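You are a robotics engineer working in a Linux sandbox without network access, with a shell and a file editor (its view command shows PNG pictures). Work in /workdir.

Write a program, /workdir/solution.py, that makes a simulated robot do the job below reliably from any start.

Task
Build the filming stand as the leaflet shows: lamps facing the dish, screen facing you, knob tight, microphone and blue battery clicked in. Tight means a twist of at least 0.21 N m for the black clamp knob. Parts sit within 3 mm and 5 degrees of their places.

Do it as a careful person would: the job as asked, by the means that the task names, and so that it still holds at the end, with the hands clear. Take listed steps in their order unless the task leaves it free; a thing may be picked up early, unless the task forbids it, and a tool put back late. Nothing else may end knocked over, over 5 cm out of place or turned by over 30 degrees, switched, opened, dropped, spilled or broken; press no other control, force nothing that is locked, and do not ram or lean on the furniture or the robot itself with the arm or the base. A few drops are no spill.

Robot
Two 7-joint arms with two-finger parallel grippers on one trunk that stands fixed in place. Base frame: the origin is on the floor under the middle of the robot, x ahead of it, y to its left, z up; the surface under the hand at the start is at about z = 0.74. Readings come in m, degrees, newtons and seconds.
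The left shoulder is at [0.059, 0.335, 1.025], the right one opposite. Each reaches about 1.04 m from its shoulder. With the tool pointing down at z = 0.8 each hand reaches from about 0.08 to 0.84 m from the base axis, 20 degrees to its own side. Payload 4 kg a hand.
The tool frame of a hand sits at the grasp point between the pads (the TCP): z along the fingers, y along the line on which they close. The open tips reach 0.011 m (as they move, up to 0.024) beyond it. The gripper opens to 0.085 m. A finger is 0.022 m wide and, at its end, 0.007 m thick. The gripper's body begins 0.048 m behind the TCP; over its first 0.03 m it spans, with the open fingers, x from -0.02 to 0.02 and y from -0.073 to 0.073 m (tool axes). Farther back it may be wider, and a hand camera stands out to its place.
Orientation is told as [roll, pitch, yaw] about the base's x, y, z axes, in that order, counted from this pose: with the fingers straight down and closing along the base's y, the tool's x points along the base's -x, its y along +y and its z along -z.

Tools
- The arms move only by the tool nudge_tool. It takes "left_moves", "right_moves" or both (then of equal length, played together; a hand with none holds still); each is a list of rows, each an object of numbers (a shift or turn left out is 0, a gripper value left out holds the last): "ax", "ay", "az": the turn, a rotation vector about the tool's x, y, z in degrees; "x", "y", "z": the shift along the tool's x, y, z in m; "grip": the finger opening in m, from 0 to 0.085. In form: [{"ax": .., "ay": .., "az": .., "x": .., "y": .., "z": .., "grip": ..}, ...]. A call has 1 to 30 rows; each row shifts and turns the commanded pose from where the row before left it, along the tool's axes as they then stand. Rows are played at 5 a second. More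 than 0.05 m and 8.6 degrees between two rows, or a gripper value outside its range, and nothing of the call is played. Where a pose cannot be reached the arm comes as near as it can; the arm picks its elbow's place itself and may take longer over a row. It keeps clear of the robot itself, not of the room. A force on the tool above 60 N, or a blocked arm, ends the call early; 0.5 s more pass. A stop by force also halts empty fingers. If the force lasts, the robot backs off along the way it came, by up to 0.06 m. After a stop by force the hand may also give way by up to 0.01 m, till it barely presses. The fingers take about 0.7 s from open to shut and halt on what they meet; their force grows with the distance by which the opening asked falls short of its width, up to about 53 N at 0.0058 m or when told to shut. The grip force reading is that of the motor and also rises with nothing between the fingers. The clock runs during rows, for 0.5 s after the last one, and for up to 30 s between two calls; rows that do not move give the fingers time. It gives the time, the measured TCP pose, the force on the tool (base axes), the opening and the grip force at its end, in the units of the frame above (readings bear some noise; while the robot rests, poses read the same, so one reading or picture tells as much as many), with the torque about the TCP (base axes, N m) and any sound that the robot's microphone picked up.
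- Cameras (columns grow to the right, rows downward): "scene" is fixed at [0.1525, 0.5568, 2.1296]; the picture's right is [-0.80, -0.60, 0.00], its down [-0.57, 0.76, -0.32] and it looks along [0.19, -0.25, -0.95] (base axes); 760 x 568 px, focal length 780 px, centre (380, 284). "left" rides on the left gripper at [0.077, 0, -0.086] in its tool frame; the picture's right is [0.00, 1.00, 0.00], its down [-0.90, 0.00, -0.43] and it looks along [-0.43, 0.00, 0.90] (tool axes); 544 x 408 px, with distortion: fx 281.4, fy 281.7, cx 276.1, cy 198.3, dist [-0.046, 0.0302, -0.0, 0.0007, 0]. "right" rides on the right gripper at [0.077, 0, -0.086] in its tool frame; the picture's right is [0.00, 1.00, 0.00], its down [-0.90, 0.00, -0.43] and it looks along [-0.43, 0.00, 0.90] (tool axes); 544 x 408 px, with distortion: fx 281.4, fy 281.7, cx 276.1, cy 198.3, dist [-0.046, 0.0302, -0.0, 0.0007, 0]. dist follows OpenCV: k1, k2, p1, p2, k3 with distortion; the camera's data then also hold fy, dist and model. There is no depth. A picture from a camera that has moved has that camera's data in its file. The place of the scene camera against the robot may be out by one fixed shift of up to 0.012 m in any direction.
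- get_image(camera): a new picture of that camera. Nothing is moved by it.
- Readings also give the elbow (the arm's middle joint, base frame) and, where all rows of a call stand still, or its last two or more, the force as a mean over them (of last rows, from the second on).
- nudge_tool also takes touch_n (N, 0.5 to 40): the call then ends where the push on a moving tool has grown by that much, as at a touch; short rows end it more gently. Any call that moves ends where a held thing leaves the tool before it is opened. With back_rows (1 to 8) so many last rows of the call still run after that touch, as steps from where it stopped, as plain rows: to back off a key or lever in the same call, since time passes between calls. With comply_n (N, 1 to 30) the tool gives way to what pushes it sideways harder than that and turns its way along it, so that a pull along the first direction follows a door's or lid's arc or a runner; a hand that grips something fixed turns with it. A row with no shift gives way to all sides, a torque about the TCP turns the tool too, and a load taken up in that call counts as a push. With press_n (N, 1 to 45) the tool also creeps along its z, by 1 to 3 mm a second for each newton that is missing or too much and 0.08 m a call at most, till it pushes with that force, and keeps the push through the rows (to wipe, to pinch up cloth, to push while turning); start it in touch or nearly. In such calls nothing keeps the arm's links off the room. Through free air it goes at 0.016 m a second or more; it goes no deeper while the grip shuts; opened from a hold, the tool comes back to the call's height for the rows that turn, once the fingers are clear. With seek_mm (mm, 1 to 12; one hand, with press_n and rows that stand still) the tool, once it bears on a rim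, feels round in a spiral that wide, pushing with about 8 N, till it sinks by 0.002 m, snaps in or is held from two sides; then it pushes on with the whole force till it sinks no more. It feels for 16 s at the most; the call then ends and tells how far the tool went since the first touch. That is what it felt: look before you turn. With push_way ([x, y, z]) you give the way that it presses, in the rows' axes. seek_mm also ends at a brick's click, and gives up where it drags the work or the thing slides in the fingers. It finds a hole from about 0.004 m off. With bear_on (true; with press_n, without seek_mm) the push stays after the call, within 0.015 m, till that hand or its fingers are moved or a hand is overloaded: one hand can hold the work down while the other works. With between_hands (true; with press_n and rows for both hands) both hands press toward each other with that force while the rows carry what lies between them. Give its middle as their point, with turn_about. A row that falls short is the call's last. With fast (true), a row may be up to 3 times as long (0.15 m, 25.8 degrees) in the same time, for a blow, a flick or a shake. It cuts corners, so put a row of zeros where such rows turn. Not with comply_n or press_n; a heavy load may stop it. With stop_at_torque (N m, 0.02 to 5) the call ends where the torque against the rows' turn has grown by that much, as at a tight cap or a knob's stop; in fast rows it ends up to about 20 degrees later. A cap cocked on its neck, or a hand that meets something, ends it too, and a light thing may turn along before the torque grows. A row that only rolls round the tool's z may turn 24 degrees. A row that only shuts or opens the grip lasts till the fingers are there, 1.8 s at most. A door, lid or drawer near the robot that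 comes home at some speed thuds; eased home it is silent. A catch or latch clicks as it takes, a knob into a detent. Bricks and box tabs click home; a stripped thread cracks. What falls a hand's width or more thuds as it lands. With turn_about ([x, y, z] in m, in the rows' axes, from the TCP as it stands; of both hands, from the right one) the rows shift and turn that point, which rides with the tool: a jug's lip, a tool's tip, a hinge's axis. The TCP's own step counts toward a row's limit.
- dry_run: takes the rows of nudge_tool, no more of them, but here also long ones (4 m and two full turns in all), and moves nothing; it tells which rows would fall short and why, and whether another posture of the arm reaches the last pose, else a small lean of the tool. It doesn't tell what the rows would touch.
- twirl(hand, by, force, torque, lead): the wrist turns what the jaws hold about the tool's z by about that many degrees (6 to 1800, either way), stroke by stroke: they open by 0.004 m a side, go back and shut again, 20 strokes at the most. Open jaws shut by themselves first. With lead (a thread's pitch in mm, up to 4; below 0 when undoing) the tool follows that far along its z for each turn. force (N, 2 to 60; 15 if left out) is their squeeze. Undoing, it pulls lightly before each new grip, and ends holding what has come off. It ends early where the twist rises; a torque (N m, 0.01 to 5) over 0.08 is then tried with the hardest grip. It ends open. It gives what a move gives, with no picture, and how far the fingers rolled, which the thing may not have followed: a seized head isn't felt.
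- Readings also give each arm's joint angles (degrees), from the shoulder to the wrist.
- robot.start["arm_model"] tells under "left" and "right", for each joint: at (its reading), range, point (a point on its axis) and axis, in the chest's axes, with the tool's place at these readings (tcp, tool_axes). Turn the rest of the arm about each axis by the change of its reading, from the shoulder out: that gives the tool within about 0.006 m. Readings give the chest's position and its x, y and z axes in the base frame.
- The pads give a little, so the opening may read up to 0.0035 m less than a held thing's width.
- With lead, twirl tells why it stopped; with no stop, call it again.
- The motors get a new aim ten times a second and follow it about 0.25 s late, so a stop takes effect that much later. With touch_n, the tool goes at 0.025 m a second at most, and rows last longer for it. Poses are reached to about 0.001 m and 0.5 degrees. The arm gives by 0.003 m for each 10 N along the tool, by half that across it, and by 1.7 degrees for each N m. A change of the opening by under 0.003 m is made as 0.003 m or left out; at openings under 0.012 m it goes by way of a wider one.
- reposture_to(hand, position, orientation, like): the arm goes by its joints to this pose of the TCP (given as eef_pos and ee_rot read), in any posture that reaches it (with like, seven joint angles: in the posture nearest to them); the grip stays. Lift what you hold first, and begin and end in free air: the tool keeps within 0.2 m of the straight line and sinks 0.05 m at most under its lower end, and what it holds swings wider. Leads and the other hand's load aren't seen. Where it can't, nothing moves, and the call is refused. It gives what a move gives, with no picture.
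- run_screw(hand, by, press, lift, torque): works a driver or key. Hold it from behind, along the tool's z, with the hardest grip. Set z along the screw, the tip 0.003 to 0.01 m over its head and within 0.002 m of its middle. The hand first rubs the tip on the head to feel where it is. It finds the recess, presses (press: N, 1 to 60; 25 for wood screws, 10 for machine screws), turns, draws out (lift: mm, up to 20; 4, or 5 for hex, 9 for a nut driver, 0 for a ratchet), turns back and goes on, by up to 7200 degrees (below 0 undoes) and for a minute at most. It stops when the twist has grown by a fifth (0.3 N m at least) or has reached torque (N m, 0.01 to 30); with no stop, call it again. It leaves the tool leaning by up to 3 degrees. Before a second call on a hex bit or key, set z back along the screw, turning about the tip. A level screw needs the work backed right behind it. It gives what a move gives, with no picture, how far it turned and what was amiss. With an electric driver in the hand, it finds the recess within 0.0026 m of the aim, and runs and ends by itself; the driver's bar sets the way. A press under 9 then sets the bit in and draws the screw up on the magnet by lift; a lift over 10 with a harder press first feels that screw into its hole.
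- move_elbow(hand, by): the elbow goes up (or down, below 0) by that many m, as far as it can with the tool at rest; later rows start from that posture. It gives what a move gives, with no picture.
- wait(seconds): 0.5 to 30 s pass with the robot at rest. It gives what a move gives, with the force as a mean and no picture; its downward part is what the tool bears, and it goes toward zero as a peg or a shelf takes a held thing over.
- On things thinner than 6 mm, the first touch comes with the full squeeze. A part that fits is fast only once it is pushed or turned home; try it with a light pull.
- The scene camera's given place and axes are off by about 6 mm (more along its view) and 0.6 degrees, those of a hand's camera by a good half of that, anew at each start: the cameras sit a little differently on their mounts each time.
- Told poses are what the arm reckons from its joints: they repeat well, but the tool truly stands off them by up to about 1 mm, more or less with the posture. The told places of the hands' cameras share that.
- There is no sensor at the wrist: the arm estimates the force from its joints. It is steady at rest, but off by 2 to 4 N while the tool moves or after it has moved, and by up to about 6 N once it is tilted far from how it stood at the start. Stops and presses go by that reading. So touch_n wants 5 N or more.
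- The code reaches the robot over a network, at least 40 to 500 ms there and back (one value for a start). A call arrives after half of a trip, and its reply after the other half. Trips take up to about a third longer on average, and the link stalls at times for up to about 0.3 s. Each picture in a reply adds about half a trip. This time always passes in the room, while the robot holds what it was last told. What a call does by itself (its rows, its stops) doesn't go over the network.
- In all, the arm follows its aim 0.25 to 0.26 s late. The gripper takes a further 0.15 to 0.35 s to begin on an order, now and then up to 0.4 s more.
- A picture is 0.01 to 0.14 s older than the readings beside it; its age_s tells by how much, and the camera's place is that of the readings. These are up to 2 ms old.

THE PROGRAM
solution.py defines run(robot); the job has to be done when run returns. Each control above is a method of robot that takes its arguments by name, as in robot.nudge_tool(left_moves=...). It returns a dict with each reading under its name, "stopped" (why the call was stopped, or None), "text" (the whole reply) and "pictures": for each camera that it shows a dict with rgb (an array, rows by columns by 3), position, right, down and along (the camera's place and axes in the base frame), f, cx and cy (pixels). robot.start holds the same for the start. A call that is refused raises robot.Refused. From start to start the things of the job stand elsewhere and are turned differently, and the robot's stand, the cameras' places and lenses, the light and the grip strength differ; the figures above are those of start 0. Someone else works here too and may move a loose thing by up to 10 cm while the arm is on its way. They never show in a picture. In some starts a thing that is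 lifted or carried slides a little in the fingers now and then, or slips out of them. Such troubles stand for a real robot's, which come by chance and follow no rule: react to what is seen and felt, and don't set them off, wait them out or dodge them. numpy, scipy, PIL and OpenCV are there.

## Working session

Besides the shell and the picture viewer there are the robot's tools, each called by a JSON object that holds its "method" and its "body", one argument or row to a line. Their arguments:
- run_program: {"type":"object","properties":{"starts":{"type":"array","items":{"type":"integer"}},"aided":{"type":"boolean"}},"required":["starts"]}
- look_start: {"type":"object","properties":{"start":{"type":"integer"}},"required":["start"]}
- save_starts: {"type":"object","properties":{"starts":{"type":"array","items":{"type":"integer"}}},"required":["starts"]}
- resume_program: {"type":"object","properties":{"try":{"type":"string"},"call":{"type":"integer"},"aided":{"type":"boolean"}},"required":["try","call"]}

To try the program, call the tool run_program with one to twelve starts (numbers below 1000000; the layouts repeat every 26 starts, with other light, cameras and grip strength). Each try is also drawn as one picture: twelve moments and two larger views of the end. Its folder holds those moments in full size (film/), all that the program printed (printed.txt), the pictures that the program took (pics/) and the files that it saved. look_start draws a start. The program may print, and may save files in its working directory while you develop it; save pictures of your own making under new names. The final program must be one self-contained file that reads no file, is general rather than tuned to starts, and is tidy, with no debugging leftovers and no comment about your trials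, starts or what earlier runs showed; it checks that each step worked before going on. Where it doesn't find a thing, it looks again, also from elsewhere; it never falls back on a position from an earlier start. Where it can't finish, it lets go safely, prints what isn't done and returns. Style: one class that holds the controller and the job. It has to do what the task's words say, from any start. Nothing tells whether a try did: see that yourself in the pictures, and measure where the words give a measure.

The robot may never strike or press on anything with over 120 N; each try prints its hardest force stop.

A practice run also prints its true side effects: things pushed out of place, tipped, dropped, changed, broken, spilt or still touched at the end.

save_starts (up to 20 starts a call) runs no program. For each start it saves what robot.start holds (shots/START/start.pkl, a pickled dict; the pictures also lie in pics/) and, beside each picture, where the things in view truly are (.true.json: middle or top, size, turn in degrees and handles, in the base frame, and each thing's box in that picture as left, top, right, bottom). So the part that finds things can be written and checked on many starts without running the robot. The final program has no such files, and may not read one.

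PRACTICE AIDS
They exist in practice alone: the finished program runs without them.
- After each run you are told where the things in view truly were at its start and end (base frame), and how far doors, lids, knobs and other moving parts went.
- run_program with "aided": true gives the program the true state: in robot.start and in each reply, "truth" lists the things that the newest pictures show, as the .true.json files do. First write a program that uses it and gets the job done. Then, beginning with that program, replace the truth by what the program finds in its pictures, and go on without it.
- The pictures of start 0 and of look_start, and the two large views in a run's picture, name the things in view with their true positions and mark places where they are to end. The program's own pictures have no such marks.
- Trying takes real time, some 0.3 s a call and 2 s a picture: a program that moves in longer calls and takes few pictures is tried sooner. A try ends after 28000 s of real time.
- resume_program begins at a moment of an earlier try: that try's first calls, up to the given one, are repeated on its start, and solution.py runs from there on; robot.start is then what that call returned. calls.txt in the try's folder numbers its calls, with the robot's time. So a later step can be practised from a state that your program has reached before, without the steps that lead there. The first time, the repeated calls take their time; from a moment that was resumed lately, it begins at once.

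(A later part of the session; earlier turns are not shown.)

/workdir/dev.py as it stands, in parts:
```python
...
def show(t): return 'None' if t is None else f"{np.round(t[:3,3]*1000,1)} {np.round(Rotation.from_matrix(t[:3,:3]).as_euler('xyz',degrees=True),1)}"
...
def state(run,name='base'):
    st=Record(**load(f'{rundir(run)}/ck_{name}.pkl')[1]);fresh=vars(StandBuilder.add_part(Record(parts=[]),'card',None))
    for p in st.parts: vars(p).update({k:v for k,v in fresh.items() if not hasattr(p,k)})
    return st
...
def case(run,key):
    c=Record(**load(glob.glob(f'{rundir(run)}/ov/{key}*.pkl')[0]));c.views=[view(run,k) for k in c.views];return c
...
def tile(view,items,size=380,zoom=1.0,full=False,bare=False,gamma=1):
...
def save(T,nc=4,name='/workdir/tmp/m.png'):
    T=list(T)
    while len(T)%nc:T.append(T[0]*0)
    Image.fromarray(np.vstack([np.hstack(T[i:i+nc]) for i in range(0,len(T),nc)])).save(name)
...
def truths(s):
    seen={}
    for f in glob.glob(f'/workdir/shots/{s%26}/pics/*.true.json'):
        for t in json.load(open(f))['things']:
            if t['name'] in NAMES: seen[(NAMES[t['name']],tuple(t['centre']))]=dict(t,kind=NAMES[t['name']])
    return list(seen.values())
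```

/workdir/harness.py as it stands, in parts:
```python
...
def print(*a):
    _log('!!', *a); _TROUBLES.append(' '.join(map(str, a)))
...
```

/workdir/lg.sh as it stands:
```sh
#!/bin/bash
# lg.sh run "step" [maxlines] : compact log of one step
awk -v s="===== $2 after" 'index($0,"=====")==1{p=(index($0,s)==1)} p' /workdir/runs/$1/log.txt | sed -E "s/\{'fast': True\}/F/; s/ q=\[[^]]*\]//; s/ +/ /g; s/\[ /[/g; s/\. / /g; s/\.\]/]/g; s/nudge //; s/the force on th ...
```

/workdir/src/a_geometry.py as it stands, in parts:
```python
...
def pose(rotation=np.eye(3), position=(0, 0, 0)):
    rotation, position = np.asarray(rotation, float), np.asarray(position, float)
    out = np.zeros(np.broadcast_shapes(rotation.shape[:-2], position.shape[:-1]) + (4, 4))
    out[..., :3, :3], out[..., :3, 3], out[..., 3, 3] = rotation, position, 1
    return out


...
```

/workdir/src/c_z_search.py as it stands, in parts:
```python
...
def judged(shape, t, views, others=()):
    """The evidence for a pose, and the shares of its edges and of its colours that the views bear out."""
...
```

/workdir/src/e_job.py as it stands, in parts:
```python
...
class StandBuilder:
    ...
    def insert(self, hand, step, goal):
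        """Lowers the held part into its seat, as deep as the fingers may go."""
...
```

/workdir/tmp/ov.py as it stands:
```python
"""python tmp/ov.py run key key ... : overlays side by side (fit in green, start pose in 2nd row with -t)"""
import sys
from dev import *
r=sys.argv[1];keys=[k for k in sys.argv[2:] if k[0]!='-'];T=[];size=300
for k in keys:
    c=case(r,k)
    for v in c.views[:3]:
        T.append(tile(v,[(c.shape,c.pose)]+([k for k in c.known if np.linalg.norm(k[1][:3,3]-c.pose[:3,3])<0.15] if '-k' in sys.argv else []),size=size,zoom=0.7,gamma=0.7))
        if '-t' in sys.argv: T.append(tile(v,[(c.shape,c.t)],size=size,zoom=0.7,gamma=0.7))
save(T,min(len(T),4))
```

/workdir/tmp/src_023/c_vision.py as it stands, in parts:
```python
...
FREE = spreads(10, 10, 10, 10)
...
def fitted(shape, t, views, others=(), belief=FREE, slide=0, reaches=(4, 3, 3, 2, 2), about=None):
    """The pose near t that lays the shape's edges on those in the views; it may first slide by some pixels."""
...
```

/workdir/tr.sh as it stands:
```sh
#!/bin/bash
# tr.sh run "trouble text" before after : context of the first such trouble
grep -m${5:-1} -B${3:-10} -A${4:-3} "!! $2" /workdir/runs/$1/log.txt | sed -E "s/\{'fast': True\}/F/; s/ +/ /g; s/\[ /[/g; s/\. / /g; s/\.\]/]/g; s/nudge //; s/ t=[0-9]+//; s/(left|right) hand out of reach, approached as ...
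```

```bash
cd /workdir && python tmp/ov.py 038_start139 0110_003 0144_014 0147_016 0179_022 && cat src/c_vision.py
```

```text
# ---------------------------------------------------------------------------------------------
# Pictures, and fitting the models to their edges.
# ---------------------------------------------------------------------------------------------

CELL = 4
FINGER_TINT = np.array([1.04, 1, 0.95])


def camera_pose(picture):
    axes = np.stack([picture['right'], picture['down'], picture['along']], 1)
    return pose(Rotation.from_matrix(axes).as_matrix(), picture['position'])


def oriented_distances(image):
    """For each of eight edge directions, every pixel's distance to such an edge, in eighths of a pixel."""
    smooth = np.log(cv2.GaussianBlur(image, (0, 0), 0.7) + 45)
    dx, dy = cv2.Sobel(smooth, -1, 1, 0), cv2.Sobel(smooth, -1, 0, 1)
    channel = np.argmax(dx * dx + dy * dy, -1)[..., None]
    dx, dy = [np.take_along_axis(d, channel, -1)[..., 0] for d in (dx, dy)]
    edges = cv2.Canny((dx * 1000).astype(np.int16), (dy * 1000).astype(np.int16), 90, 170, L2gradient=True) > 0
    direction = np.arctan2(dx, -dy) * 8 / np.pi
    near = [edges & (np.abs((direction - k + 4) % 8 - 4) < 1) for k in range(8)]
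    return np.stack([np.minimum(8 * cv2.distanceTransform((~mask).astype(np.uint8), cv2.DIST_L2, 5), 255) for mask in near]).astype(np.uint8)


def balanced_colours(image, blind_depths):
    """The picture less its camera's colour cast, which shows on the dark fingers of the hand."""
    fingers = cv2.erode((blind_depths < 0.16).astype(np.uint8), np.ones((3, 3), np.uint8)).repeat(CELL, 0).repeat(CELL, 1)
    pixels = image[(fingers > 0) & (image.max(-1) < 90)] + 0.5
    gains = FINGER_TINT / np.median(pixels / pixels[:, 1:2], 0) if len(pixels) > 500 else np.ones(3)
    return np.minimum(image * gains, 255 * gains.min()).astype(np.float32)


def colour_tones(image):
    """Every pixel's hue, saturation and value as one index, with the table's wood brought to a set brightness."""
    hue, _, value = cv2.split(cv2.cvtColor(image, cv2.COLOR_RGB2HSV))
    saturation = (value - image.min(-1)) / (value + 15)
    wood = value[(hue > 20) & (hue < 34) & (saturation > 0.31) & (saturation < 0.46)]
    gain = np.clip(150 / np.median(wood), 0.75, 1.25) if len(wood) > 3000 else 1
    levels = [(hue * 64 / 360).astype(int) % 64, (saturation * 32).astype(int), np.minimum(value * gain / 8, 31).astype(int)]
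    return np.ravel_multi_index(levels, (64, 32, 32)).astype(np.uint16)


def cell_rays(view):
    """For each cell of a few pixels, the point at unit depth that it looks at."""
    pixels = (np.indices(view.size[::-1] // CELL)[::-1].transpose(1, 2, 0) + 0.5) * CELL
    matrix = np.array([[view.focal[0], 0, view.centre[0]], [0, view.focal[1], view.centre[1]], [0, 0, 1]])
    flat = cv2.undistortPoints(pixels.reshape(-1, 1, 2), matrix, view.dist).reshape(pixels.shape)
    return apply(view.camera, np.dstack([flat, np.ones(flat.shape[:2])]))


def blind_depths(view):
    """For each cell, the depth at which a hand blocks the sight."""
    rays = cell_rays(view)
    shares = box_entries(view.blinds, view.camera[:3, 3], rays.reshape(-1, 3), -1 * MM)
    return shares.reshape(rays.shape[:2]).astype(np.float32)


def make_view(picture, hand, tool, blinds, correction=np.eye(4)):
    """A picture with its camera; `told` is the camera's place as the robot gives it, blinds are the hands."""
    image = cv2.GaussianBlur(np.ascontiguousarray(picture['rgb']).astype(np.float32), (0, 0), 0.6)
    told = camera_pose(picture)
    view = Record(image=image, told=told, camera=told @ correction, hand=hand, tool=tool, blinds=blinds,
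                  focal=np.array([picture['f'], picture.get('fy', picture['f'])]),
                  centre=np.array([picture['cx'], picture['cy']]) - 0.5,
                  dist=np.array(picture.get('dist', [0] * 5), float), size=np.array(image.shape[1::-1]),
                  distances=oriented_distances(image))
    view.blind_depths = blind_depths(view)
    view.tones = colour_tones(balanced_colours(image, view.blind_depths))
    return view


def project(view, points):
    """Pixels of points, and their depths."""
    local = (points - view.camera[:3, 3]) @ view.camera[:3, :3]
    depth = local[..., 2]
    x, y = np.moveaxis(np.clip(local[..., :2] / np.maximum(depth, 1e-3)[..., None], -2, 2), -1, 0)
    k1, k2, p1, p2, k3 = view.dist
    r2 = x * x + y * y
    gain = 1 + r2 * (k1 + r2 * (k2 + r2 * k3))
    bent = np.stack([x * gain + 2 * p1 * x * y + p2 * (r2 + 2 * x * x),
                     y * gain + 2 * p2 * x * y + p1 * (r2 + 2 * y * y)], -1)
    return bent * view.focal + view.centre, depth


def in_picture(view, pixels, depth, border=3):
    return (depth > 0.02) & ((pixels > border) & (pixels < view.size - 1 - border)).all(-1)


def sampled(image, pixels):
    """Values of an image at an (n, m, 2) array of pixels."""
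    pixels = pixels.astype(np.float32)
    return cv2.remap(image, pixels[..., 0], pixels[..., 1], cv2.INTER_LINEAR, borderMode=cv2.BORDER_REPLICATE)


def facing_weights(shape, eye):
    """How well each edge sample should show from an eye (or eyes) given in the shape's frame."""
    sight = unit(eye[..., None, :] - shape.points)
    a, b = np.sum(sight * shape.normals[0], -1), np.sum(sight * shape.normals[1], -1)
    high, low = np.maximum(a, b), np.minimum(a, b)
    ridge = np.where(high > 0.03, np.where(np.abs(low) < 0.1, 0.5, 1.0), 0)
    return np.choose(shape.kinds, [ridge, 0.3 * (low > 0.15), 1.0 * (high * low < 0), 1.0 * (low > 0.15)])


def hidden(view, points, others):
    """Whether the hand or other things, given as (shape, pose), hide each point."""
    eye = view.camera[:3, 3]
    out = boxes_hide(view.blinds, eye, points, 0)
    if len(points):
        middle = points.mean(0)
        way, spread = middle - eye, np.linalg.norm(points - middle, axis=1).max()
        for shape, t in others:
            offset = apply(t, shape.middle) - eye
            nearest = np.clip(offset @ way / (way @ way), 0, 1) * way
            if np.linalg.norm(offset - nearest) < shape.radius + spread:
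                out |= shape_hides(shape, t, eye, points)
    return out


def visible_edges(view, shape, t, others=()):
    """Indices and weights of the edge samples that a view shows."""
    eye = view.camera[:3, 3]
    weights = facing_weights(shape, apply(inverse(t), eye))
    index = np.nonzero(weights)[0]
    points = apply(t, shape.points[index])
    keep = in_picture(view, *project(view, points))
    index, points = index[keep], points[keep]
    index = index[~hidden(view, points, [(shape, t), *others])]
    return index, weights[index]


def edge_frames(view, points, tangents):
    """Pixels of edge points, the edge's direction and normal there, and pixels per metre along it."""
    pixels = project(view, points)[0]
    step = project(view, points + tangents * 1e-4)[0] - pixels
    along = unit(step)
    return pixels, along, along[..., ::-1] * (-1, 1), np.linalg.norm(step, axis=-1) / 1e-4


def edge_offsets(view, pixels, along, normal, reach, rising):
    """Distance along the normal to the likeliest edge in the picture, and how distinct that is (0 to 1)."""
    steps = np.arange(-np.ceil(reach) - 1.5, np.ceil(reach) + 1.6, 0.5)
    line = pixels[:, None] + steps[:, None] * normal[:, None]
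    profile = sum(sampled(view.image, line + side * along[:, None]) for side in (-1.2, 0, 1.2)) / 3
    change = profile[:, 2:] - profile[:, :-2]
    slope = np.linalg.norm(change, axis=-1) * np.where(change.sum(-1) * rising[:, None] < 0, 0.1, 1)
    level = profile[:, 1:-1].mean(-1)
    before, here, after = slope[:, :-2], slope[:, 1:-1], slope[:, 2:]
    contrast = (here / (0.05 * level[:, 1:-1] + 3.5)) ** 2
    strength = np.where((here >= before) & (here > after), contrast / (1 + contrast), 0)
    places = steps[2:-2] + 0.25 * (before - after) / np.minimum(before - 2 * here + after, -1e-6)
    best = np.argmax(strength * (1 + 0.1 * np.log1p(contrast)) / (1 + (places / reach * 1.5) ** 2), axis=1)
    rows = np.arange(len(best))
    return np.where(strength[rows, best] > 0, places[rows, best], reach), strength[rows, best]


def direction_bins(along):
    return np.round(np.arctan2(along[..., 1], along[..., 0]) * 8 / np.pi).astype(int) % 8


def closeness(spread):
    """A table that turns stored edge distances into scores."""
    return np.exp(-0.5 * (np.arange(256) / 8 / spread) ** 2).astype(np.float32)


def picture_shift(view, shape, t, seen, reach):
    """The shift in the picture that lays the seen edge samples best on its edges."""
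    index, weights = [a[::len(a) // 300 + 1] for a in seen]
    pixels, along, _, scale = edge_frames(view, apply(t, shape.points[index]), shape.tangents[index] @ t[:3, :3].T)
    shifts = np.array(list(itertools.product(range(-reach, reach + 1), repeat=2)))
    x, y = np.clip(pixels.round().astype(int) + shifts[:, None], 0, view.size - 1).transpose(2, 0, 1)
    scores = closeness(1.2)[view.distances[direction_bins(along), y, x]] @ (weights * scale * shape.lengths[index])
    return shifts[np.argmax(scores * (1 - 0.05 * np.sum(shifts ** 2, 1) / reach ** 2))]


def edge_terms(view, shape, t, seen, reach, shift=(0, 0)):
    """For the seen edge samples: world points, gradient of their offset, offset, distinctness and length."""
    index, weights = seen
    points = apply(t, shape.points[index])
    pixels, along, normal, scale = edge_frames(view, points, shape.tangents[index] @ t[:3, :3].T)
    gradient = np.sum((project(view, points + np.eye(3)[:, None] * 1e-5)[0] - pixels) * normal, -1).T / 1e-5
    rising = np.sum(gradient * (shape.lit[index] @ t[:3, :3].T), 1)
    offsets, strength = edge_offsets(view, pixels + shift, along, normal, reach, rising)
    lengths = weights * scale * shape.lengths[index]
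    return Record(points=points, gradient=gradient, offsets=offsets + normal @ shift, strength=strength, lengths=lengths,
                  weights=np.minimum(lengths / 4, 1) * strength / (1 + (offsets / (0.3 * reach)) ** 2) ** 2)


def motion_rows(terms, about):
    return np.hstack([np.cross(terms.points - about, terms.gradient), terms.gradient])


def spreads(tilt, yaw, across, height, axes=np.eye(3)):
    """The weight matrix of a belief about a pose, from its spreads in degrees and millimetres."""
    frame = np.kron(np.eye(2), axes)
    return frame @ np.diag(np.r_[np.radians([tilt, tilt, yaw]), np.array([across, across, height]) * MM] ** -2) @ frame.T


STANDING = spreads(0.02, 10, 20, 0.02)
FREE = spreads(10, 10, 10, 10)
VIEW_ERROR = spreads(0.03, 0.03, 0.35, 0.35)


def view_equations(rows, camera_rows, terms):
    """Normal equations of one view, allowing for the small error in its camera's place."""
    weighted = np.hstack([rows, camera_rows]).T * np.concatenate([e.weights for e in terms])
    matrix, vector = weighted @ np.hstack([rows, camera_rows]), weighted @ np.concatenate([e.offsets for e in terms])
    gain = matrix[:-6, -6:] @ np.linalg.inv(matrix[-6:, -6:] + VIEW_ERROR)
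    return matrix[:-6, :-6] - gain @ matrix[-6:, :-6], vector[:-6] - gain @ vector[-6:]


def fitted(shape, t, views, others=(), belief=FREE, slide=0, reaches=(4, 3, 3, 2, 2), about=None):
    """The pose near t that lays the shape's edges on those in the views; it may first slide by some pixels."""
    about, moved = apply(t, shape.middle) if about is None else about, np.zeros(6)
    for k, reach in enumerate(reaches):
        if k % 3 == 0:
            seen = [visible_edges(view, shape, t, others) for view in views]
        matrix, vector = belief.copy(), -belief @ moved
        for view, edges in zip(views, seen):
            if len(edges[0]) > 5:
                shift = picture_shift(view, shape, t, edges, slide) if slide and not k else (0, 0)
                terms = edge_terms(view, shape, t, edges, reach, shift)
                more = view_equations(motion_rows(terms, about), motion_rows(terms, view.camera[:3, 3]), [terms])
                matrix, vector = matrix + more[0], vector + more[1]
        change = np.linalg.solve(matrix, vector)
        t, about, moved = twisted(t, change, about), about + change[3:], moved + change
    return t


def calibrate(views, things, mounts, others=(), slides=(12, 6, 3, 0, 0, 0, 0)):
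    """Adjusts the corrections of the cameras' mounts together with the poses of things that stand on the table."""
    beliefs = [STANDING] * len(things) + [spreads(0.7, 0.7, 5, 5)] * len(mounts)
    size, hands = 6 * len(beliefs), list(mounts)
    for slide in slides:
        matrix, vector = np.zeros((size, size)), np.zeros(size)
        for k, belief in enumerate(beliefs):
            matrix[6 * k:6 * k + 6, 6 * k:6 * k + 6] = belief
        for k, hand in enumerate(hands, len(things)):
            vector[6 * k:6 * k + 6] = -beliefs[k] @ np.r_[rotation_vector(mounts[hand][:3, :3]), mounts[hand][:3, 3]]
        for view in views:
            view.camera = view.told @ mounts[view.hand]
            rows, camera_rows, terms, slot = [], [], [], 6 * (len(things) + hands.index(view.hand))
            for k, thing in enumerate(things):
                seen = visible_edges(view, thing.shape, thing.pose, others)
                if len(seen[0]) > 80:
                    shift = picture_shift(view, thing.shape, thing.pose, seen, slide) if slide else (0, 0)
                    terms.append(edge_terms(view, thing.shape, thing.pose, seen, 3 if slide else 2, shift))
                    camera_rows.append(-motion_rows(terms[-1], view.camera[:3, 3]) @ np.kron(np.eye(2), view.camera[:3, :3]))
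                    rows.append(np.zeros((len(seen[0]), size)))
                    rows[-1][:, 6 * k:6 * k + 6] = motion_rows(terms[-1], thing.pose[:3, 3])
                    rows[-1][:, slot:slot + 6] = camera_rows[-1]
            if terms:
                more = view_equations(np.vstack(rows), np.vstack(camera_rows), terms)
                matrix, vector = matrix + more[0], vector + more[1]
        changes = np.linalg.solve(matrix, vector).reshape(-1, 6)
        for thing, change in zip(things, changes):
            thing.pose = twisted(thing.pose, change, thing.pose[:3, 3])
        for hand, change in zip(hands, changes[len(things):]):
            mounts[hand] = mounts[hand] @ twisted(np.eye(4), change, np.zeros(3))
    for view in views:
        view.camera = view.told @ mounts[view.hand]


def edge_match(shape, t, views, others=()):
    """The length in pixels of the shape's edges that the views should show, and of those that they do show."""
    due = found = 0
    for view in views:
        seen = visible_edges(view, shape, t, others)
        if len(seen[0]):
            terms = edge_terms(view, shape, t, seen, 2)
            due += terms.lengths.sum()
            found += terms.lengths @ (terms.strength * np.exp(-0.5 * (terms.offsets / 0.8) ** 2))
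    return due, found
```

View /workdir/tmp/m.png

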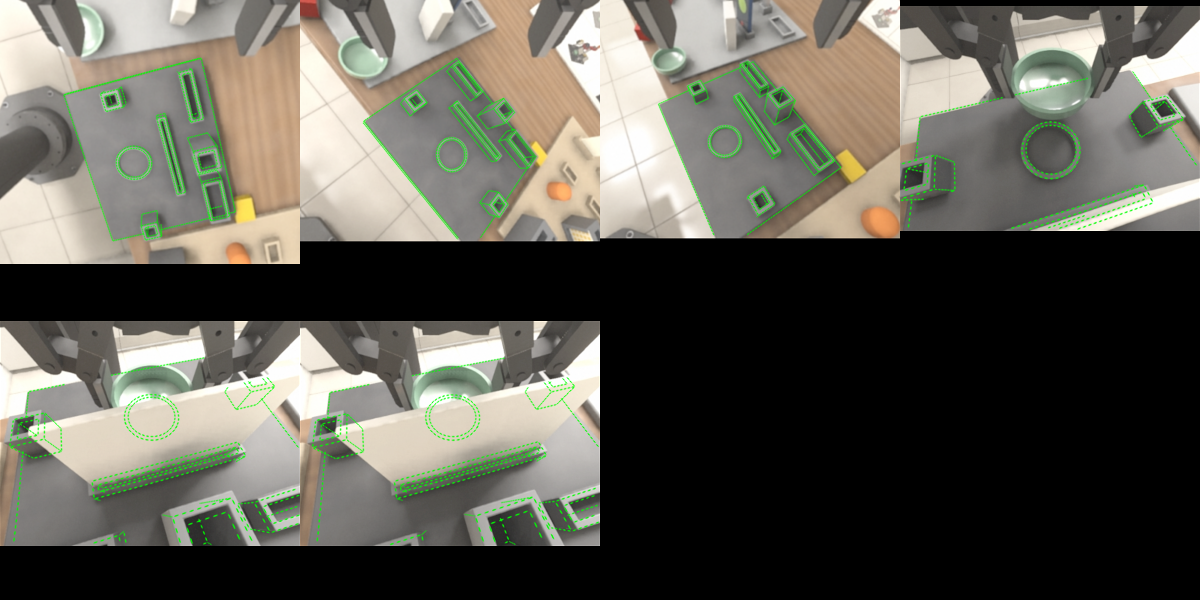

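```bash
cd /workdir && cat dev.py; cat > tmp/b139.py <<'E'
import sys; sys.path.insert(0,'.')
from dev import *
r='038_start139'
for k in ('0110_003','0159_017'):
    c=case(r,k)
    t=fitted(c.shape,c.pose,c.views,c.known,FREE,3)
    t=fitted(c.shape,t,c.views,c.known,FREE)
    print(k, c.pose[:3,3], Rotation.from_matrix(c.pose[:3,:3]).as_euler('xyz',degrees=True), '->', t[:3,3], Rotation.from_matrix(t[:3,:3]).as_euler('xyz',degrees=True), judged(c.shape,t,c.views,c.known).edges)
T=[tile(v,[],size=544,zoom=0.7,gamma=0.7) if 0 else v.image.astype(np.uint8)[::-1,::-1] for v in c.views]
save(T,2)
E
python tmp/b139.py
```

```text
import pickle,sys,time,glob,json,os
for f in sorted(glob.glob('/workdir/src/*.py')): exec(compile(open(f).read(),f,'exec'))
from PIL import Image
np.set_printoptions(precision=2,suppress=True,linewidth=150)
def show(t): return 'None' if t is None else f"{np.round(t[:3,3]*1000,1)} {np.round(Rotation.from_matrix(t[:3,:3]).as_euler('xyz',degrees=True),1)}"
def diff(a,b):
    d=inverse(a)@b; return f"{np.round(d[:3,3]*1000,1)}{np.round(np.degrees(rotation_vector(d[:3,:3])),1)}"
def brief(x): return 'None' if x is None else f"{show(x.pose)} due={x.due:.0f} e={x.edges:.2f} c={x.colours:.2f} ev={x.evidence:.0f} lead={getattr(x,'lead',9):.2f}"
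class Unp(pickle.Unpickler):
    def persistent_load(self,k): return SHAPES[k]
def load(p): return Unp(open(p,'rb')).load()
def rundir(run): return run if '/' in run else '/workdir/runs/'+run
def state(run,name='base'):
    st=Record(**load(f'{rundir(run)}/ck_{name}.pkl')[1]);fresh=vars(StandBuilder.add_part(Record(parts=[]),'card',None))
    for p in st.parts: vars(p).update({k:v for k,v in fresh.items() if not hasattr(p,k)})
    return st
def view(run,call,corr=None):
    e=pickle.load(open(glob.glob(f'{rundir(run)}/ov/v{call}*.pkl')[0],'rb'));v=make_view(e['picture'],e['hand'],e['tool'],e['blinds'],corr[e['hand']] if corr else e['correction']);v.call=call;v.truth=e['truth'];return v
def views(run,lo=0,hi=9999,corr=None): return [view(run,os.path.basename(f)[1:-4],corr) for f in sorted(glob.glob(f'{rundir(run)}/ov/v*.pkl')) if lo<=int(os.path.basename(f)[1:5])<=hi]
def case(run,key):
    c=Record(**load(glob.glob(f'{rundir(run)}/ov/{key}*.pkl')[0]));c.views=[view(run,k) for k in c.views];return c
def draw(img,view,shape,t,others=(),col=(0,255,0),z=1,off=(0,0)):
    idx,w=visible_edges(view,shape,t,others)
    P=apply(t,shape.points[idx]);T=shape.tangents[idx]@t[:3,:3].T*shape.lengths[idx][:,None]*0.22
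    a=(project(view,P-T)[0]-off+0.5)*z-0.5;b=(project(view,P+T)[0]-off+0.5)*z-0.5
    for p,q in zip(a,b): cv2.line(img,tuple((p*16).astype(int)),tuple((q*16).astype(int)),col,1,cv2.LINE_AA,4)
def tile(view,items,size=380,zoom=1.0,full=False,bare=False,gamma=1):
    if full:
        img=view.image.clip(0,255).astype(np.uint8).copy();z=1;off=np.zeros(2)
    else:
        sh,t=items[0];px=project(view,apply(t,sh.corners))[0].clip(0,view.size);c=(px.min(0)+px.max(0))/2;r=min(max((px.max(0)-px.min(0)).max()/2*1.15/zoom,20),272);z=size/(2*r);off=c-r
        M=np.array([[z,0,(-off[0]+0.5)*z-0.5],[0,z,(-off[1]+0.5)*z-0.5]])
        img=cv2.warpAffine(view.image,M,(size,size),flags=cv2.INTER_CUBIC).clip(0,255).astype(np.uint8)
    if gamma!=1: img=(255*(img/255)**gamma).astype(np.uint8)
    for k,(sh,t) in enumerate([] if bare else items): draw(img,view,sh,t,items[:k]+items[k+1:],z=z,off=off,col=(0,255,0) if k==0 or full else (0,200,255))
    return np.ascontiguousarray(img[::-1,::-1])
def save(T,nc=4,name='/workdir/tmp/m.png'):
    T=list(T)
    while len(T)%nc:T.append(T[0]*0)
    Image.fromarray(np.vstack([np.hstack(T[i:i+nc]) for i in range(0,len(T),nc)])).save(name)
def items(st,*without): return [(t.shape,t.pose) for t in [*st.furniture.values(),*st.parts] if t.pose is not None and t.kind not in without]
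NAMES={'camera stand base':'base','small tasting dish':'dish','white reflector card':'card','blue monitor':'monitor','white power bank':'power bank','square column':'column','red boom':'boom','small black camera':'camera','orange windshield':'windshield','lamp stalk':'stalk','grey lamp head':'head','yellow lamp battery':'yellow battery','lamp diffuser':'diffuser'}
def truths(s):
    seen={}
    for f in glob.glob(f'/workdir/shots/{s%26}/pics/*.true.json'):
        for t in json.load(open(f))['things']:
            if t['name'] in NAMES: seen[(NAMES[t['name']],tuple(t['centre']))]=dict(t,kind=NAMES[t['name']])
    return list(seen.values())
0110_003 [0.56 0.07 0.74] [  0.     0.   -89.99] -> [0.56 0.07 0.74] [  2.8   -0.04 -90.02] 0.7491625479904173
0159_017 [0.56 0.07 0.74] [  0.02   0.   -90.05] -> [0.56 0.07 0.74] [  2.83   0.03 -90.04] 0.7085977470223798
```

View /workdir/tmp/m.png

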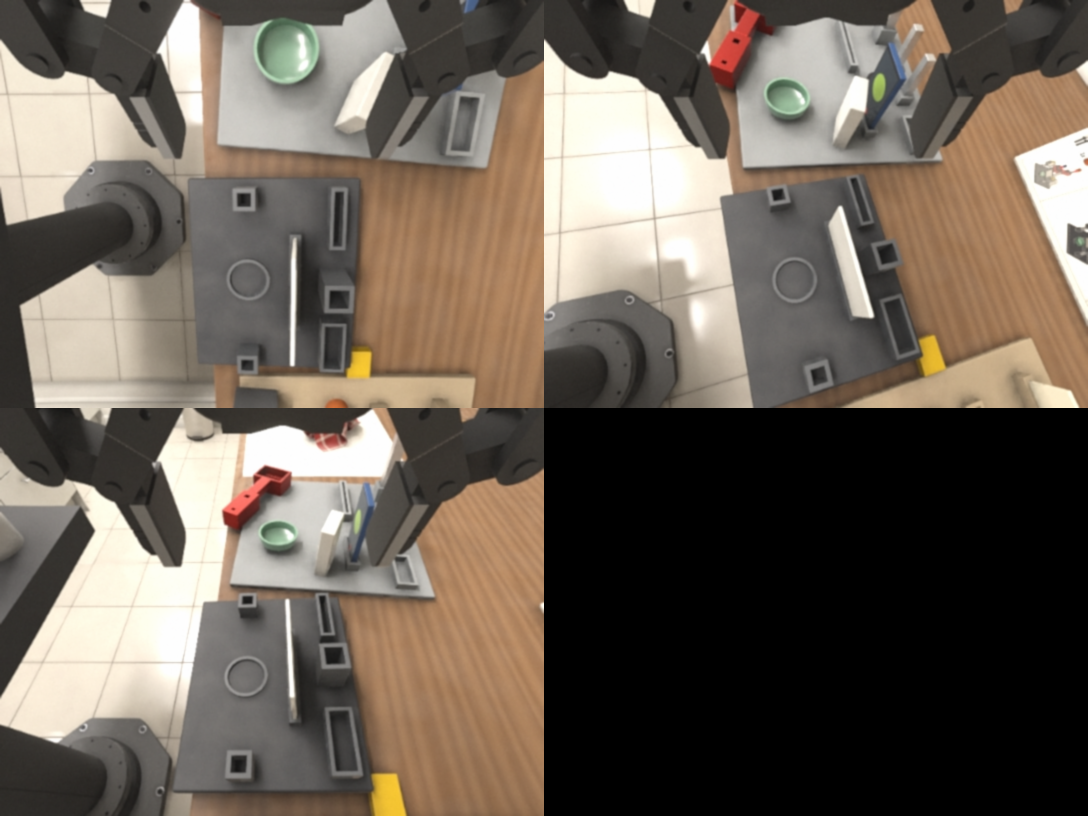

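```bash
cd /workdir && grep -n "def base_way" -A40 src/*.py | cut -d- -f3- ; cat > tmp/b139.py <<'E'
import sys; sys.path.insert(0,'.')
from dev import *
r='038_start139'
for n in ('base','reflector_card','right_lamp_battery'):
    st=state(r,n)
    print(n, 'edge',st.edge,'base',show(st.built['base'].pose))
    for p in st.parts:
        if 'yellow' in p.kind: print('  ',show(p.pose),p.doubtful)
print([ (t['kind'],t['centre']) for t in truths(139) if 'yellow' in t['kind']])
E
python tmp/b139.py; W=220 ./lg.sh 038_start139 'right lamp battery' 60
```

```text
src/d_grasp.py:203:def base_way(start, target, swing_by, lift, body, fixed, loose):
    """The poses of the way with the most room on which the base, raised by `lift`, turns and gets to a point."""
    yaw, (x, y) = heading(start[:3, 0]), start[:2, 3]
    count = int(abs(swing_by) / 7.5) + 1
    yaws = [yaw] * int(np.linalg.norm(target - (x, y)) / 0.015 + 1) + [yaw + swing_by * (k + 1) / count for k in range(count)]
    ahead = round((target[0] - x) / 0.01) * 0.01
    low, high = (x + min(ahead, 0) - 0.04, y - 0.054, TABLE), (x + max(ahead, 0) + 0.04, y + 0.054, TABLE)
    places = grid_between(low, high, (0.01, 0.006, 1)).reshape(-1, 3)
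    steps = (np.linalg.norm(places[:, None] - places, axis=-1) / 0.02) ** 2
    away = np.sum((places[:, :2] - target) ** 2, 1) / 0.04 ** 2
    totals, trail = np.where(np.linalg.norm(places[:, :2] - (x, y), axis=1) < MM, 0, np.inf), []

    @functools.cache
    def stage(yaw, height):
        frames = pose(turn(EZ, yaw), places + height * EZ)
        hard, soft = box_gaps(body, frames, fixed, 0.014), box_gaps(body, frames, loose, 0.012)
        return frames, 60 * (hard < 2 * MM) + ((0.014 - hard) / 0.008) ** 2 + np.minimum((0.012 - soft) / 0.006, 2.5) ** 2

    for yaw in yaws + yaws[-1:] * 2:
        frames, costs = stage(yaw, lift)
        trail.append((frames, np.argmin(totals + steps, 1)))
        totals = np.min(totals + steps, 1) + costs + 0.1 * away
    totals += 10 * away + 3 * stage(yaw, 0)[1]
    k = np.argmin(totals)
    way = [stage(yaw, 0)[0][k]]
    for frames, before in reversed(trail):
        way.append(frames[k])
        k = before[k]
    return np.array([start, shifted(start, lift * EZ), *way[::-1]])
base edge 0.48000000000000026 base [698.5  78.6 740.1] [-0.1  0.   2. ]
   [676.1 -29.9 746. ] [90.  0. -1.] False
   [ 563.3 -209.5  750. ] [ -0.    0.  130.6] False
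reflector_card edge 0.48000000000000026 base [560.5  73.8 740. ] [  0.    0.  -89.8]
   [676.1 -29.9 746. ] [90.  0. -1.] False
   [ 563.3 -209.5  750. ] [ -0.    0.  130.6] False
right_lamp_battery edge 0.48000000000000026 base [561.7  75.5 740. ] [  0.   -0.  -89.3]
   [676.1 -29.9 746. ] [90.  0. -1.] False
   [526.4 178.  853.1] [-1.4 -0.7  1.4] False
[('yellow battery', [0.676, -0.051, 0.746]), ('yellow battery', [0.564, -0.21, 0.77])]
===== right lamp battery after call 599 real=1466
> plan_transfer yellow battery@[676.1 -29.9 746 ][90 0 -1]
 > plan_passing yellow battery@[676.1 -29.9 746 ][90 0 -1]  [1] [8]   .
 < plan_passing cpu=0.3 plan(cost=7.1 right grasp([0 21.3 30 ][90 -90 0] w=30 c=1.0) second=grasp([0 -5 -13.3][0 0 -90] w=30 c=1.5))
< plan_transfer cpu=0.4 plan(cost=7.1 right grasp([0 21.3 30 ][90 -90 0] w=30 c=1.0) second=grasp([0 -5 -13.3][0 0 -90] w=30 c=1.5))
> reach_round right yellow battery@[676.1 -29.9 746 ][90 0 -1] grasp([0 21.3 30 ][90 -90 0] w=30 c=1.0)
 #600 r n=10 F p=[675.7 -59.7 831.5] r=[0 0 89] F=[0.6 0.9 1.5] w=85.2 g=0 
 ~ 0601_168_reach_round_yellowbattery d=[0.6 0 1.5][0 0.6 0 ] due=162 e=0.82 c=0.91
 #602 r n=3 p=[675.5 -61 831.9] r=[0 0 89] F=[0.2 0.3 1.3] w=52.4 g=0 
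 #603 r n=17 {t8} p=[675.9 -61.5 770.5] r=[0 0 90] F=[0.8 0.1 5.5] w=52.8 g=1 
#604 r n=2 p=[675.7 -60.4 770.6] r=[0 0 90] F=[-2.5 0.1 6.3] w=30.0 g=44 
#605 r n=4 p=[675.3 -60.8 770.8] r=[0 0 90] F=[0.1 2.2 -5.8] w=30.0 g=44 
#606 r n=7 p=[660.4 -71 773 ] r=[3 3 90] F=[2 2.5 -9.2] w=30.0 g=44 STOP stopped in row 7 (right hand): the arm was blocked; the commanded pose is now the measured one 
!! right lamp battery: the right hand did not arrive: stopped in row 7 (right hand): the arm was blocked; the commanded pose is now the measured one
> free_hand left
> free_hand right
 #607 r n=9 p=[640.3 -82.6 793 ] r=[10 7 90] F=[0.2 0.5 -12.3] w=30.0 g=44 STOP stopped in row 9 (right hand): the arm was blocked; the commanded pose is now the measured one 
!! the right hand did not arrive: stopped in row 9 (right hand): the arm was blocked; the commanded pose is now the measured one
> free_hand left
> free_hand right
 #608 r n=4 p=[633.4 -85.2 805.7] r=[12 8 91] F=[-1.4 0.6 -13.5] w=30.0 g=44 
 #609 r n=3 p=[633.6 -87 801 ] r=[12 8 91] F=[0.5 0.6 -10.8] w=30.0 g=44 STOP stopped in row 3 (right hand): the arm was blocked; the commanded pose is now the measured one 
!! the right hand did not arrive: stopped in row 3 (right hand): the arm was blocked; the commanded pose is now the measured one
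> free_hand left
> free_hand right
 #610 r n=4 p=[627.8 -89.3 812.3] r=[13 9 91] F=[-1.7 1.2 -12.2] w=30.0 g=44 
 #611 r n=3 p=[628.4 -91.2 811 ] r=[13 9 91] F=[0.4 0.4 -12.7] w=30.0 g=44 STOP stopped in row 3 (right hand): the arm was blocked; the commanded pose is now the measured one 
!! the right hand did not arrive: stopped in row 3 (right hand): the arm was blocked; the commanded pose is now the measured one
> free_hand left
> free_hand right
 #612 r n=3 p=[625.1 -92.2 820.3] r=[14 9 91] F=[0 0.5 -12.8] w=30.0 g=44 
 #613 r n=2 p=[625.4 -93.4 819.5] r=[14 10 91] F=[1.2 -2.2 -12.1] w=30.0 g=44 
!! the right hand did not arrive: it fell short
> free_hand left
> free_hand right
 #614 r n=3 p=[623.2 -95.5 826.6] r=[15 10 91] F=[0.9 -2.3 -13.3] w=30.0 g=44 STOP stopped in row 3 (right hand): the arm was blocked; the commanded pose is now the measured one 
!! the right hand did not arrive: stopped in row 3 (right hand): the arm was blocked; the commanded pose is now the measured one
> free_hand left
> free_hand right
 #615 r n=2 p=[624 -94.7 844.1] r=[15 9 91] F=[0.8 -1.2 0.8] w=30.0 g=44 
 #616 r n=2 p=[622.1 -95.8 830.1] r=[15 10 91] F=[0.5 0.2 0.8] w=30.0 g=44 
 > put_down right [573.1 -152.6 755.7][90 0 29.8]
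 #617 r n=9 p=[587.6 -178.3 840.1] r=[0 0 120] F=[0.3 0.8 1 ] w=30.0 g=44 
 #618 r n=22 {t6} p=[588.2 -177.7 781.4] r=[0 0 120] F=[0.1 0.2 1.4] w=30.0 g=44 STOP stopped in row 17 (right hand): touch; the commanded pose now lies on the row's line, as far along as 
 #619 r n=2 p=[588.2 -177.7 781.4] r=[0 0 120] F=[0 0.2 1.2] w=51.6 g=0 
 #620 r n=4 p=[588.1 -177.9 831.5] r=[0 0 120] F=[0.4 0.3 0.6] w=51.6 g=0 
#621 r n=11 F p=[409.9 -460 1070 ] r=[0 0 -90] F=[0.3 0.6 0.7] w=51.6 g=0 
#622 move_ r n=0 {'by': 0.3} p=[409.9 -459.4 1069.6] r=[0 0 -90] F=[1.4 0.7 0.8] w=51.6 g=0 right hand out of reach, approached as far as the arm can: row 1
> find_again yellow battery@[573.7 -152.5 756.8][90.1 0 29.9]
 #623 r n=2 p=[409.8 -459.5 1069.6] r=[0 0 -90] F=[1.3 0.7 0.8] w=85.2 g=0 
 #624 r n=8 F p=[589.5 -149 954.5] r=[0 -10 -105] F=[0.2 0.3 1.5] w=85.2 g=0 
 #625 move_ r n=0 {'by': 0.3} p=[590.1 -148.8 955.2] r=[0 -10 -105] F=[0.2 -1 1.5] w=85.2 g=0 right hand out of reach, approached as far as the arm can: row 1
 #627 r n=4 F p=[492.1 -153.2 934.4] r=[25 5 -120] F=[0.2 -1.7 1.7] w=85.2 g=0 
 #629 r n=5 F p=[519.4 -267.9 920.5] r=[25 20 -75] F=[1 0.2 -2 ] w=85.2 g=0 
 #630 move_ r n=0 {'by': 0.3} p=[519.4 -267.8 920.4] r=[25 20 -75] F=[2.3 0.7 -1.3] w=85.2 g=0 right hand out of reach, approached as far as the arm can: row 1
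 #632 r n=4 F p=[583.6 -301.3 909.5] r=[0 35 -90] F=[1.5 0.1 -3.6] w=85.2 g=0 
 > find_in yellow battery@[573.7 -152.5 756.8][90.1 0 29.9] [4] [0.48 0.37] [0.78 0.03]
 < find_in cpu=0.6 found([573 -151.9 756 ][90 0 29.6] due=801 e=0.72 c=0.96 lead=0.79)
> plan_transfer yellow battery@[573 -151.9 756 ][90 0 29.6]
 > plan_passing yellow battery@[573 -151.9 756 ][90 0 29.6]  [1] [8]   .
```

```bash
cd /workdir && W=330 ./tr.sh 038_start130 "windshield" 7 4; echo; W=330 ./tr.sh 038_start145 "power bank" 8 3; echo; W=330 ./tr.sh 038_start149 "power bank" 8 6 2
```

```text
 #479 r n=3 p=[620.5 166.7 1038.1] r=[-0 31 -145] F=[2.7 -1.3 -0.5] w=20.9 g=18 q=[39 42 -9 54 13 54 -14] 
 #480 r n=6 p=[613.6 160.4 1022.5] r=[0 18 -145] F=[3.2 -0.9 -1 ] w=20.9 g=18 q=[41 53 -7 30 9 80 -9] 
 ~ 0481_177_see_stand_base d=[-0.2 0.4 -0 ][0 -0 0] due=594 e=0.47 c=0.86
 ~ 0481_178_see_stand_microphone d=[-0.1 -0.4 0.1][0 -0 -0] due=185 e=0.77 c=0.96
 ~ 0481_179_see_held_windshield d=[0.1 0 -0 ][0 -0 0] due=107 e=0.19 c=0.44
 #482 r n=4 p=[636.3 176.9 1021.6] r=[0 18 -145] F=[2.7 -1 -0.1] w=20.9 g=18 q=[42 66 4 2 -1 95 -6] : row 3 (row 3: joint 4 at its end; short by 0.017 m and 1.0 degrees)
 #483 r n=2 p=[637.4 177.4 1021.3] r=[0 18 -145] F=[2.5 -0.1 0.5] w=20.9 g=18 q=[42 66 4 1 -1 95 -6] : row 1 (row 1: joint 4 at its end; short by 0.016 m and 1.0 degrees)
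!! windshield: the right hand did not arrive: it fell short
> free_hand left
> free_hand right
 #484 r n=2 p=[635.8 175.8 1030.5] r=[0 18 -145] F=[2 -0.7 -1.3] w=20.9 g=18 q=[42 65 4 2 -1 95 -6] 
 > put_down right [432.5 -70.8 749.7][0 -0 125.3]

 ~ 0186_034_see_held_powerbank d=[-0 -0.1 -0.8][-0.2 -2.7 -0 ] due=371 e=0.50 c=0.84
 > look_across right power bank
 #187 l n=2 p=[409.3 613.6 1068.5] r=[0 0 90] F=[-1.4 -1.9 0.9] w=85.3 g=0 q=[-63 23 -37 78 14 84 117] 
 #188 l n=11 F p=[467.4 34.4 856.5] r=[-25 35 135] F=[1.4 -0.5 0.8] w=85.3 g=0 q=[93 44 57 128 36 -9 -56] 
 #189 move_ l n=0 {'by': 0.3} p=[467.9 34.6 856.1] r=[-25 35 135] F=[-0.6 -2.6 -0.3] w=85.3 g=0 q=[62 33 12 127 -70 -25 58] : row 1
 > unwind left
 #191 l n=10 p=[468 33.8 1025 ] r=[-25 35 135] F=[1.7 -1.4 -0.3] w=85.3 g=0 q=[55 12 2 114 -125 -37 123] : row 7 (row 7: the arm would meet the other arm; short by 0.022 m and 0.0 degrees)
 #192 l n=4 p=[467.8 33.8 1024.5] r=[-25 35 135] F=[1.7 -1.3 -0.4] w=85.3 g=0 q=[55 12 2 114 -125 -37 123] : row 1 (row 1: the arm would meet the other arm; short by 0.025 m and 0.0 degrees)
!! power bank: the left hand did not arrive: it fell short
> free_hand right
 #193 r n=2 p=[570.5 22.7 877.9] r=[0 -0 90] F=[-0.6 0.2 -2.2] w=20.0 g=53 q=[49 53 34 60 -28 74 -109] 
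 > put_down right [464 -187.9 834.8][180 0 -0.1]

 #175 l n=2 {t8} p=[595.9 7.1 869.9] r=[-0 1 90] F=[-0.5 -0.5 -2.5] w=19.9 g=42 q=[29 51 -4 59 2 69 58] 
 ~ 0176_032_see_stand_base d=[-0.3 -0.4 0 ][0 0 -0.1] due=1617 e=0.42 c=0.70
 > look_across left power bank
 #177 r n=9 F p=[490.3 -14.4 856.1] r=[25 35 -135] F=[-0.8 0 1.3] w=85.1 g=0 q=[87 44 51 122 26 -4 -44] 
 #178 move_ r n=0 {'by': 0.3} p=[490.5 -15.5 855.9] r=[25 35 -135] F=[-0.8 0.2 0.5] w=85.1 g=0 q=[71 36 26 121 -74 -16 60] : row 1
 > unwind right
 #180 r n=10 p=[490.5 -16 1069.5] r=[25 35 -135] F=[-1.3 0.4 0.1] w=85.1 g=0 q=[58 12 7 104 -136 -41 137] : row 8 (row 8: the arm would meet the other arm; short by 0.005 m and 0.0 degrees)
 #181 r n=3 p=[490.5 -16 1070.2] r=[25 35 -135] F=[-1.5 -0.1 0.2] w=85.1 g=0 q=[58 12 7 104 -136 -42 137] : row 1 (row 1: the arm would meet the other arm; short by 0.014 m and 0.0 degrees)
!! power bank: the right hand did not arrive: it fell short
> free_hand left
 #182 l n=2 p=[595.3 7.3 879.7] r=[-0 1 90] F=[0.6 -0.9 -3.7] w=19.9 g=43 q=[29 51 -4 59 3 70 58] 
 > put_down left [493.8 -138.2 749.6][0 -0 149.9]
 > unwind left
 #183 l n=21 p=[408.3 611.7 1072.4] r=[-0 -0 90] F=[-0.5 -1.6 -2.4] w=19.9 g=43 q=[-34 19 7 79 -2 82 131] 
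 #184 repos l n=0  p=[409.8 613.5 1069.7] r=[-0 0 90] F=[0.7 -1.3 -2.4] w=19.9 g=43 q=[-39 19 0 79 0 82 130] 
--
 #228 l n=2 {t8} p=[596.1 13.6 859 ] r=[0 0 90] F=[0 -1 -1] w=19.9 g=42 q=[34 52 8 60 -6 68 64] 
 ~ 0229_038_see_stand_base d=[0.2 -0.2 0 ][0 0 -0] due=1732 e=0.43 c=0.72
 > look_across left power bank
 #230 r n=9 F p=[490 -15.6 856.7] r=[25 35 -135] F=[0.5 -1.4 0.5] w=85.1 g=0 q=[85 42 46 122 -22 -4 5] 
 #231 move_ r n=0 {'by': 0.3} p=[490.5 -15.6 856.3] r=[25 35 -135] F=[-2 -0.2 1.1] w=85.1 g=0 q=[70 36 24 122 -73 -16 60] : row 1
 > unwind right
 #233 r n=10 p=[490.9 -15.6 1052.8] r=[25 35 -135] F=[-0.6 0.9 0.8] w=85.1 g=0 q=[57 13 6 106 -133 -39 134] : row 8 (row 8: the arm would meet the other arm; short by 0.02 m and 0.0 degrees)
 #234 r n=3 p=[490.8 -15.6 1052.4] r=[25 35 -135] F=[-0.7 0.9 0.8] w=85.1 g=0 q=[57 13 6 106 -133 -39 134] : row 1 (row 1: the arm would meet the other arm; short by 0.024 m and 0.0 degrees)
!! power bank: the right hand did not arrive: it fell short
> free_hand right
> unwind right
 #235 r n=27 F p=[510.9 -247 1099.3] r=[25 35 -135] F=[-1 -1.2 1.1] w=85.1 g=0 q=[14 -5 0 117 -168 -28 -165] 
 #236 repos r n=0  p=[559.5 -258.6 1122.1] r=[46 21 -106] F=[-1.4 0.8 0.3] w=85.1 g=0 q=[14 -3 2 116 -157 -18 -146] 
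 #237 repos r n=0  p=[598.1 -254.5 1146.7] r=[57 -0 -85] F=[-2.1 -1.7 1.5] w=85.1 g=0 q=[14 0 3 115 -146 -10 -128] 
 #238 repos r n=0  p=[625.4 -239.4 1167.2] r=[60 -25 -68] F=[-2.6 -1.6 1.3] w=85.1 g=0 q=[13 2 4 114 -130 0 -112] 
```

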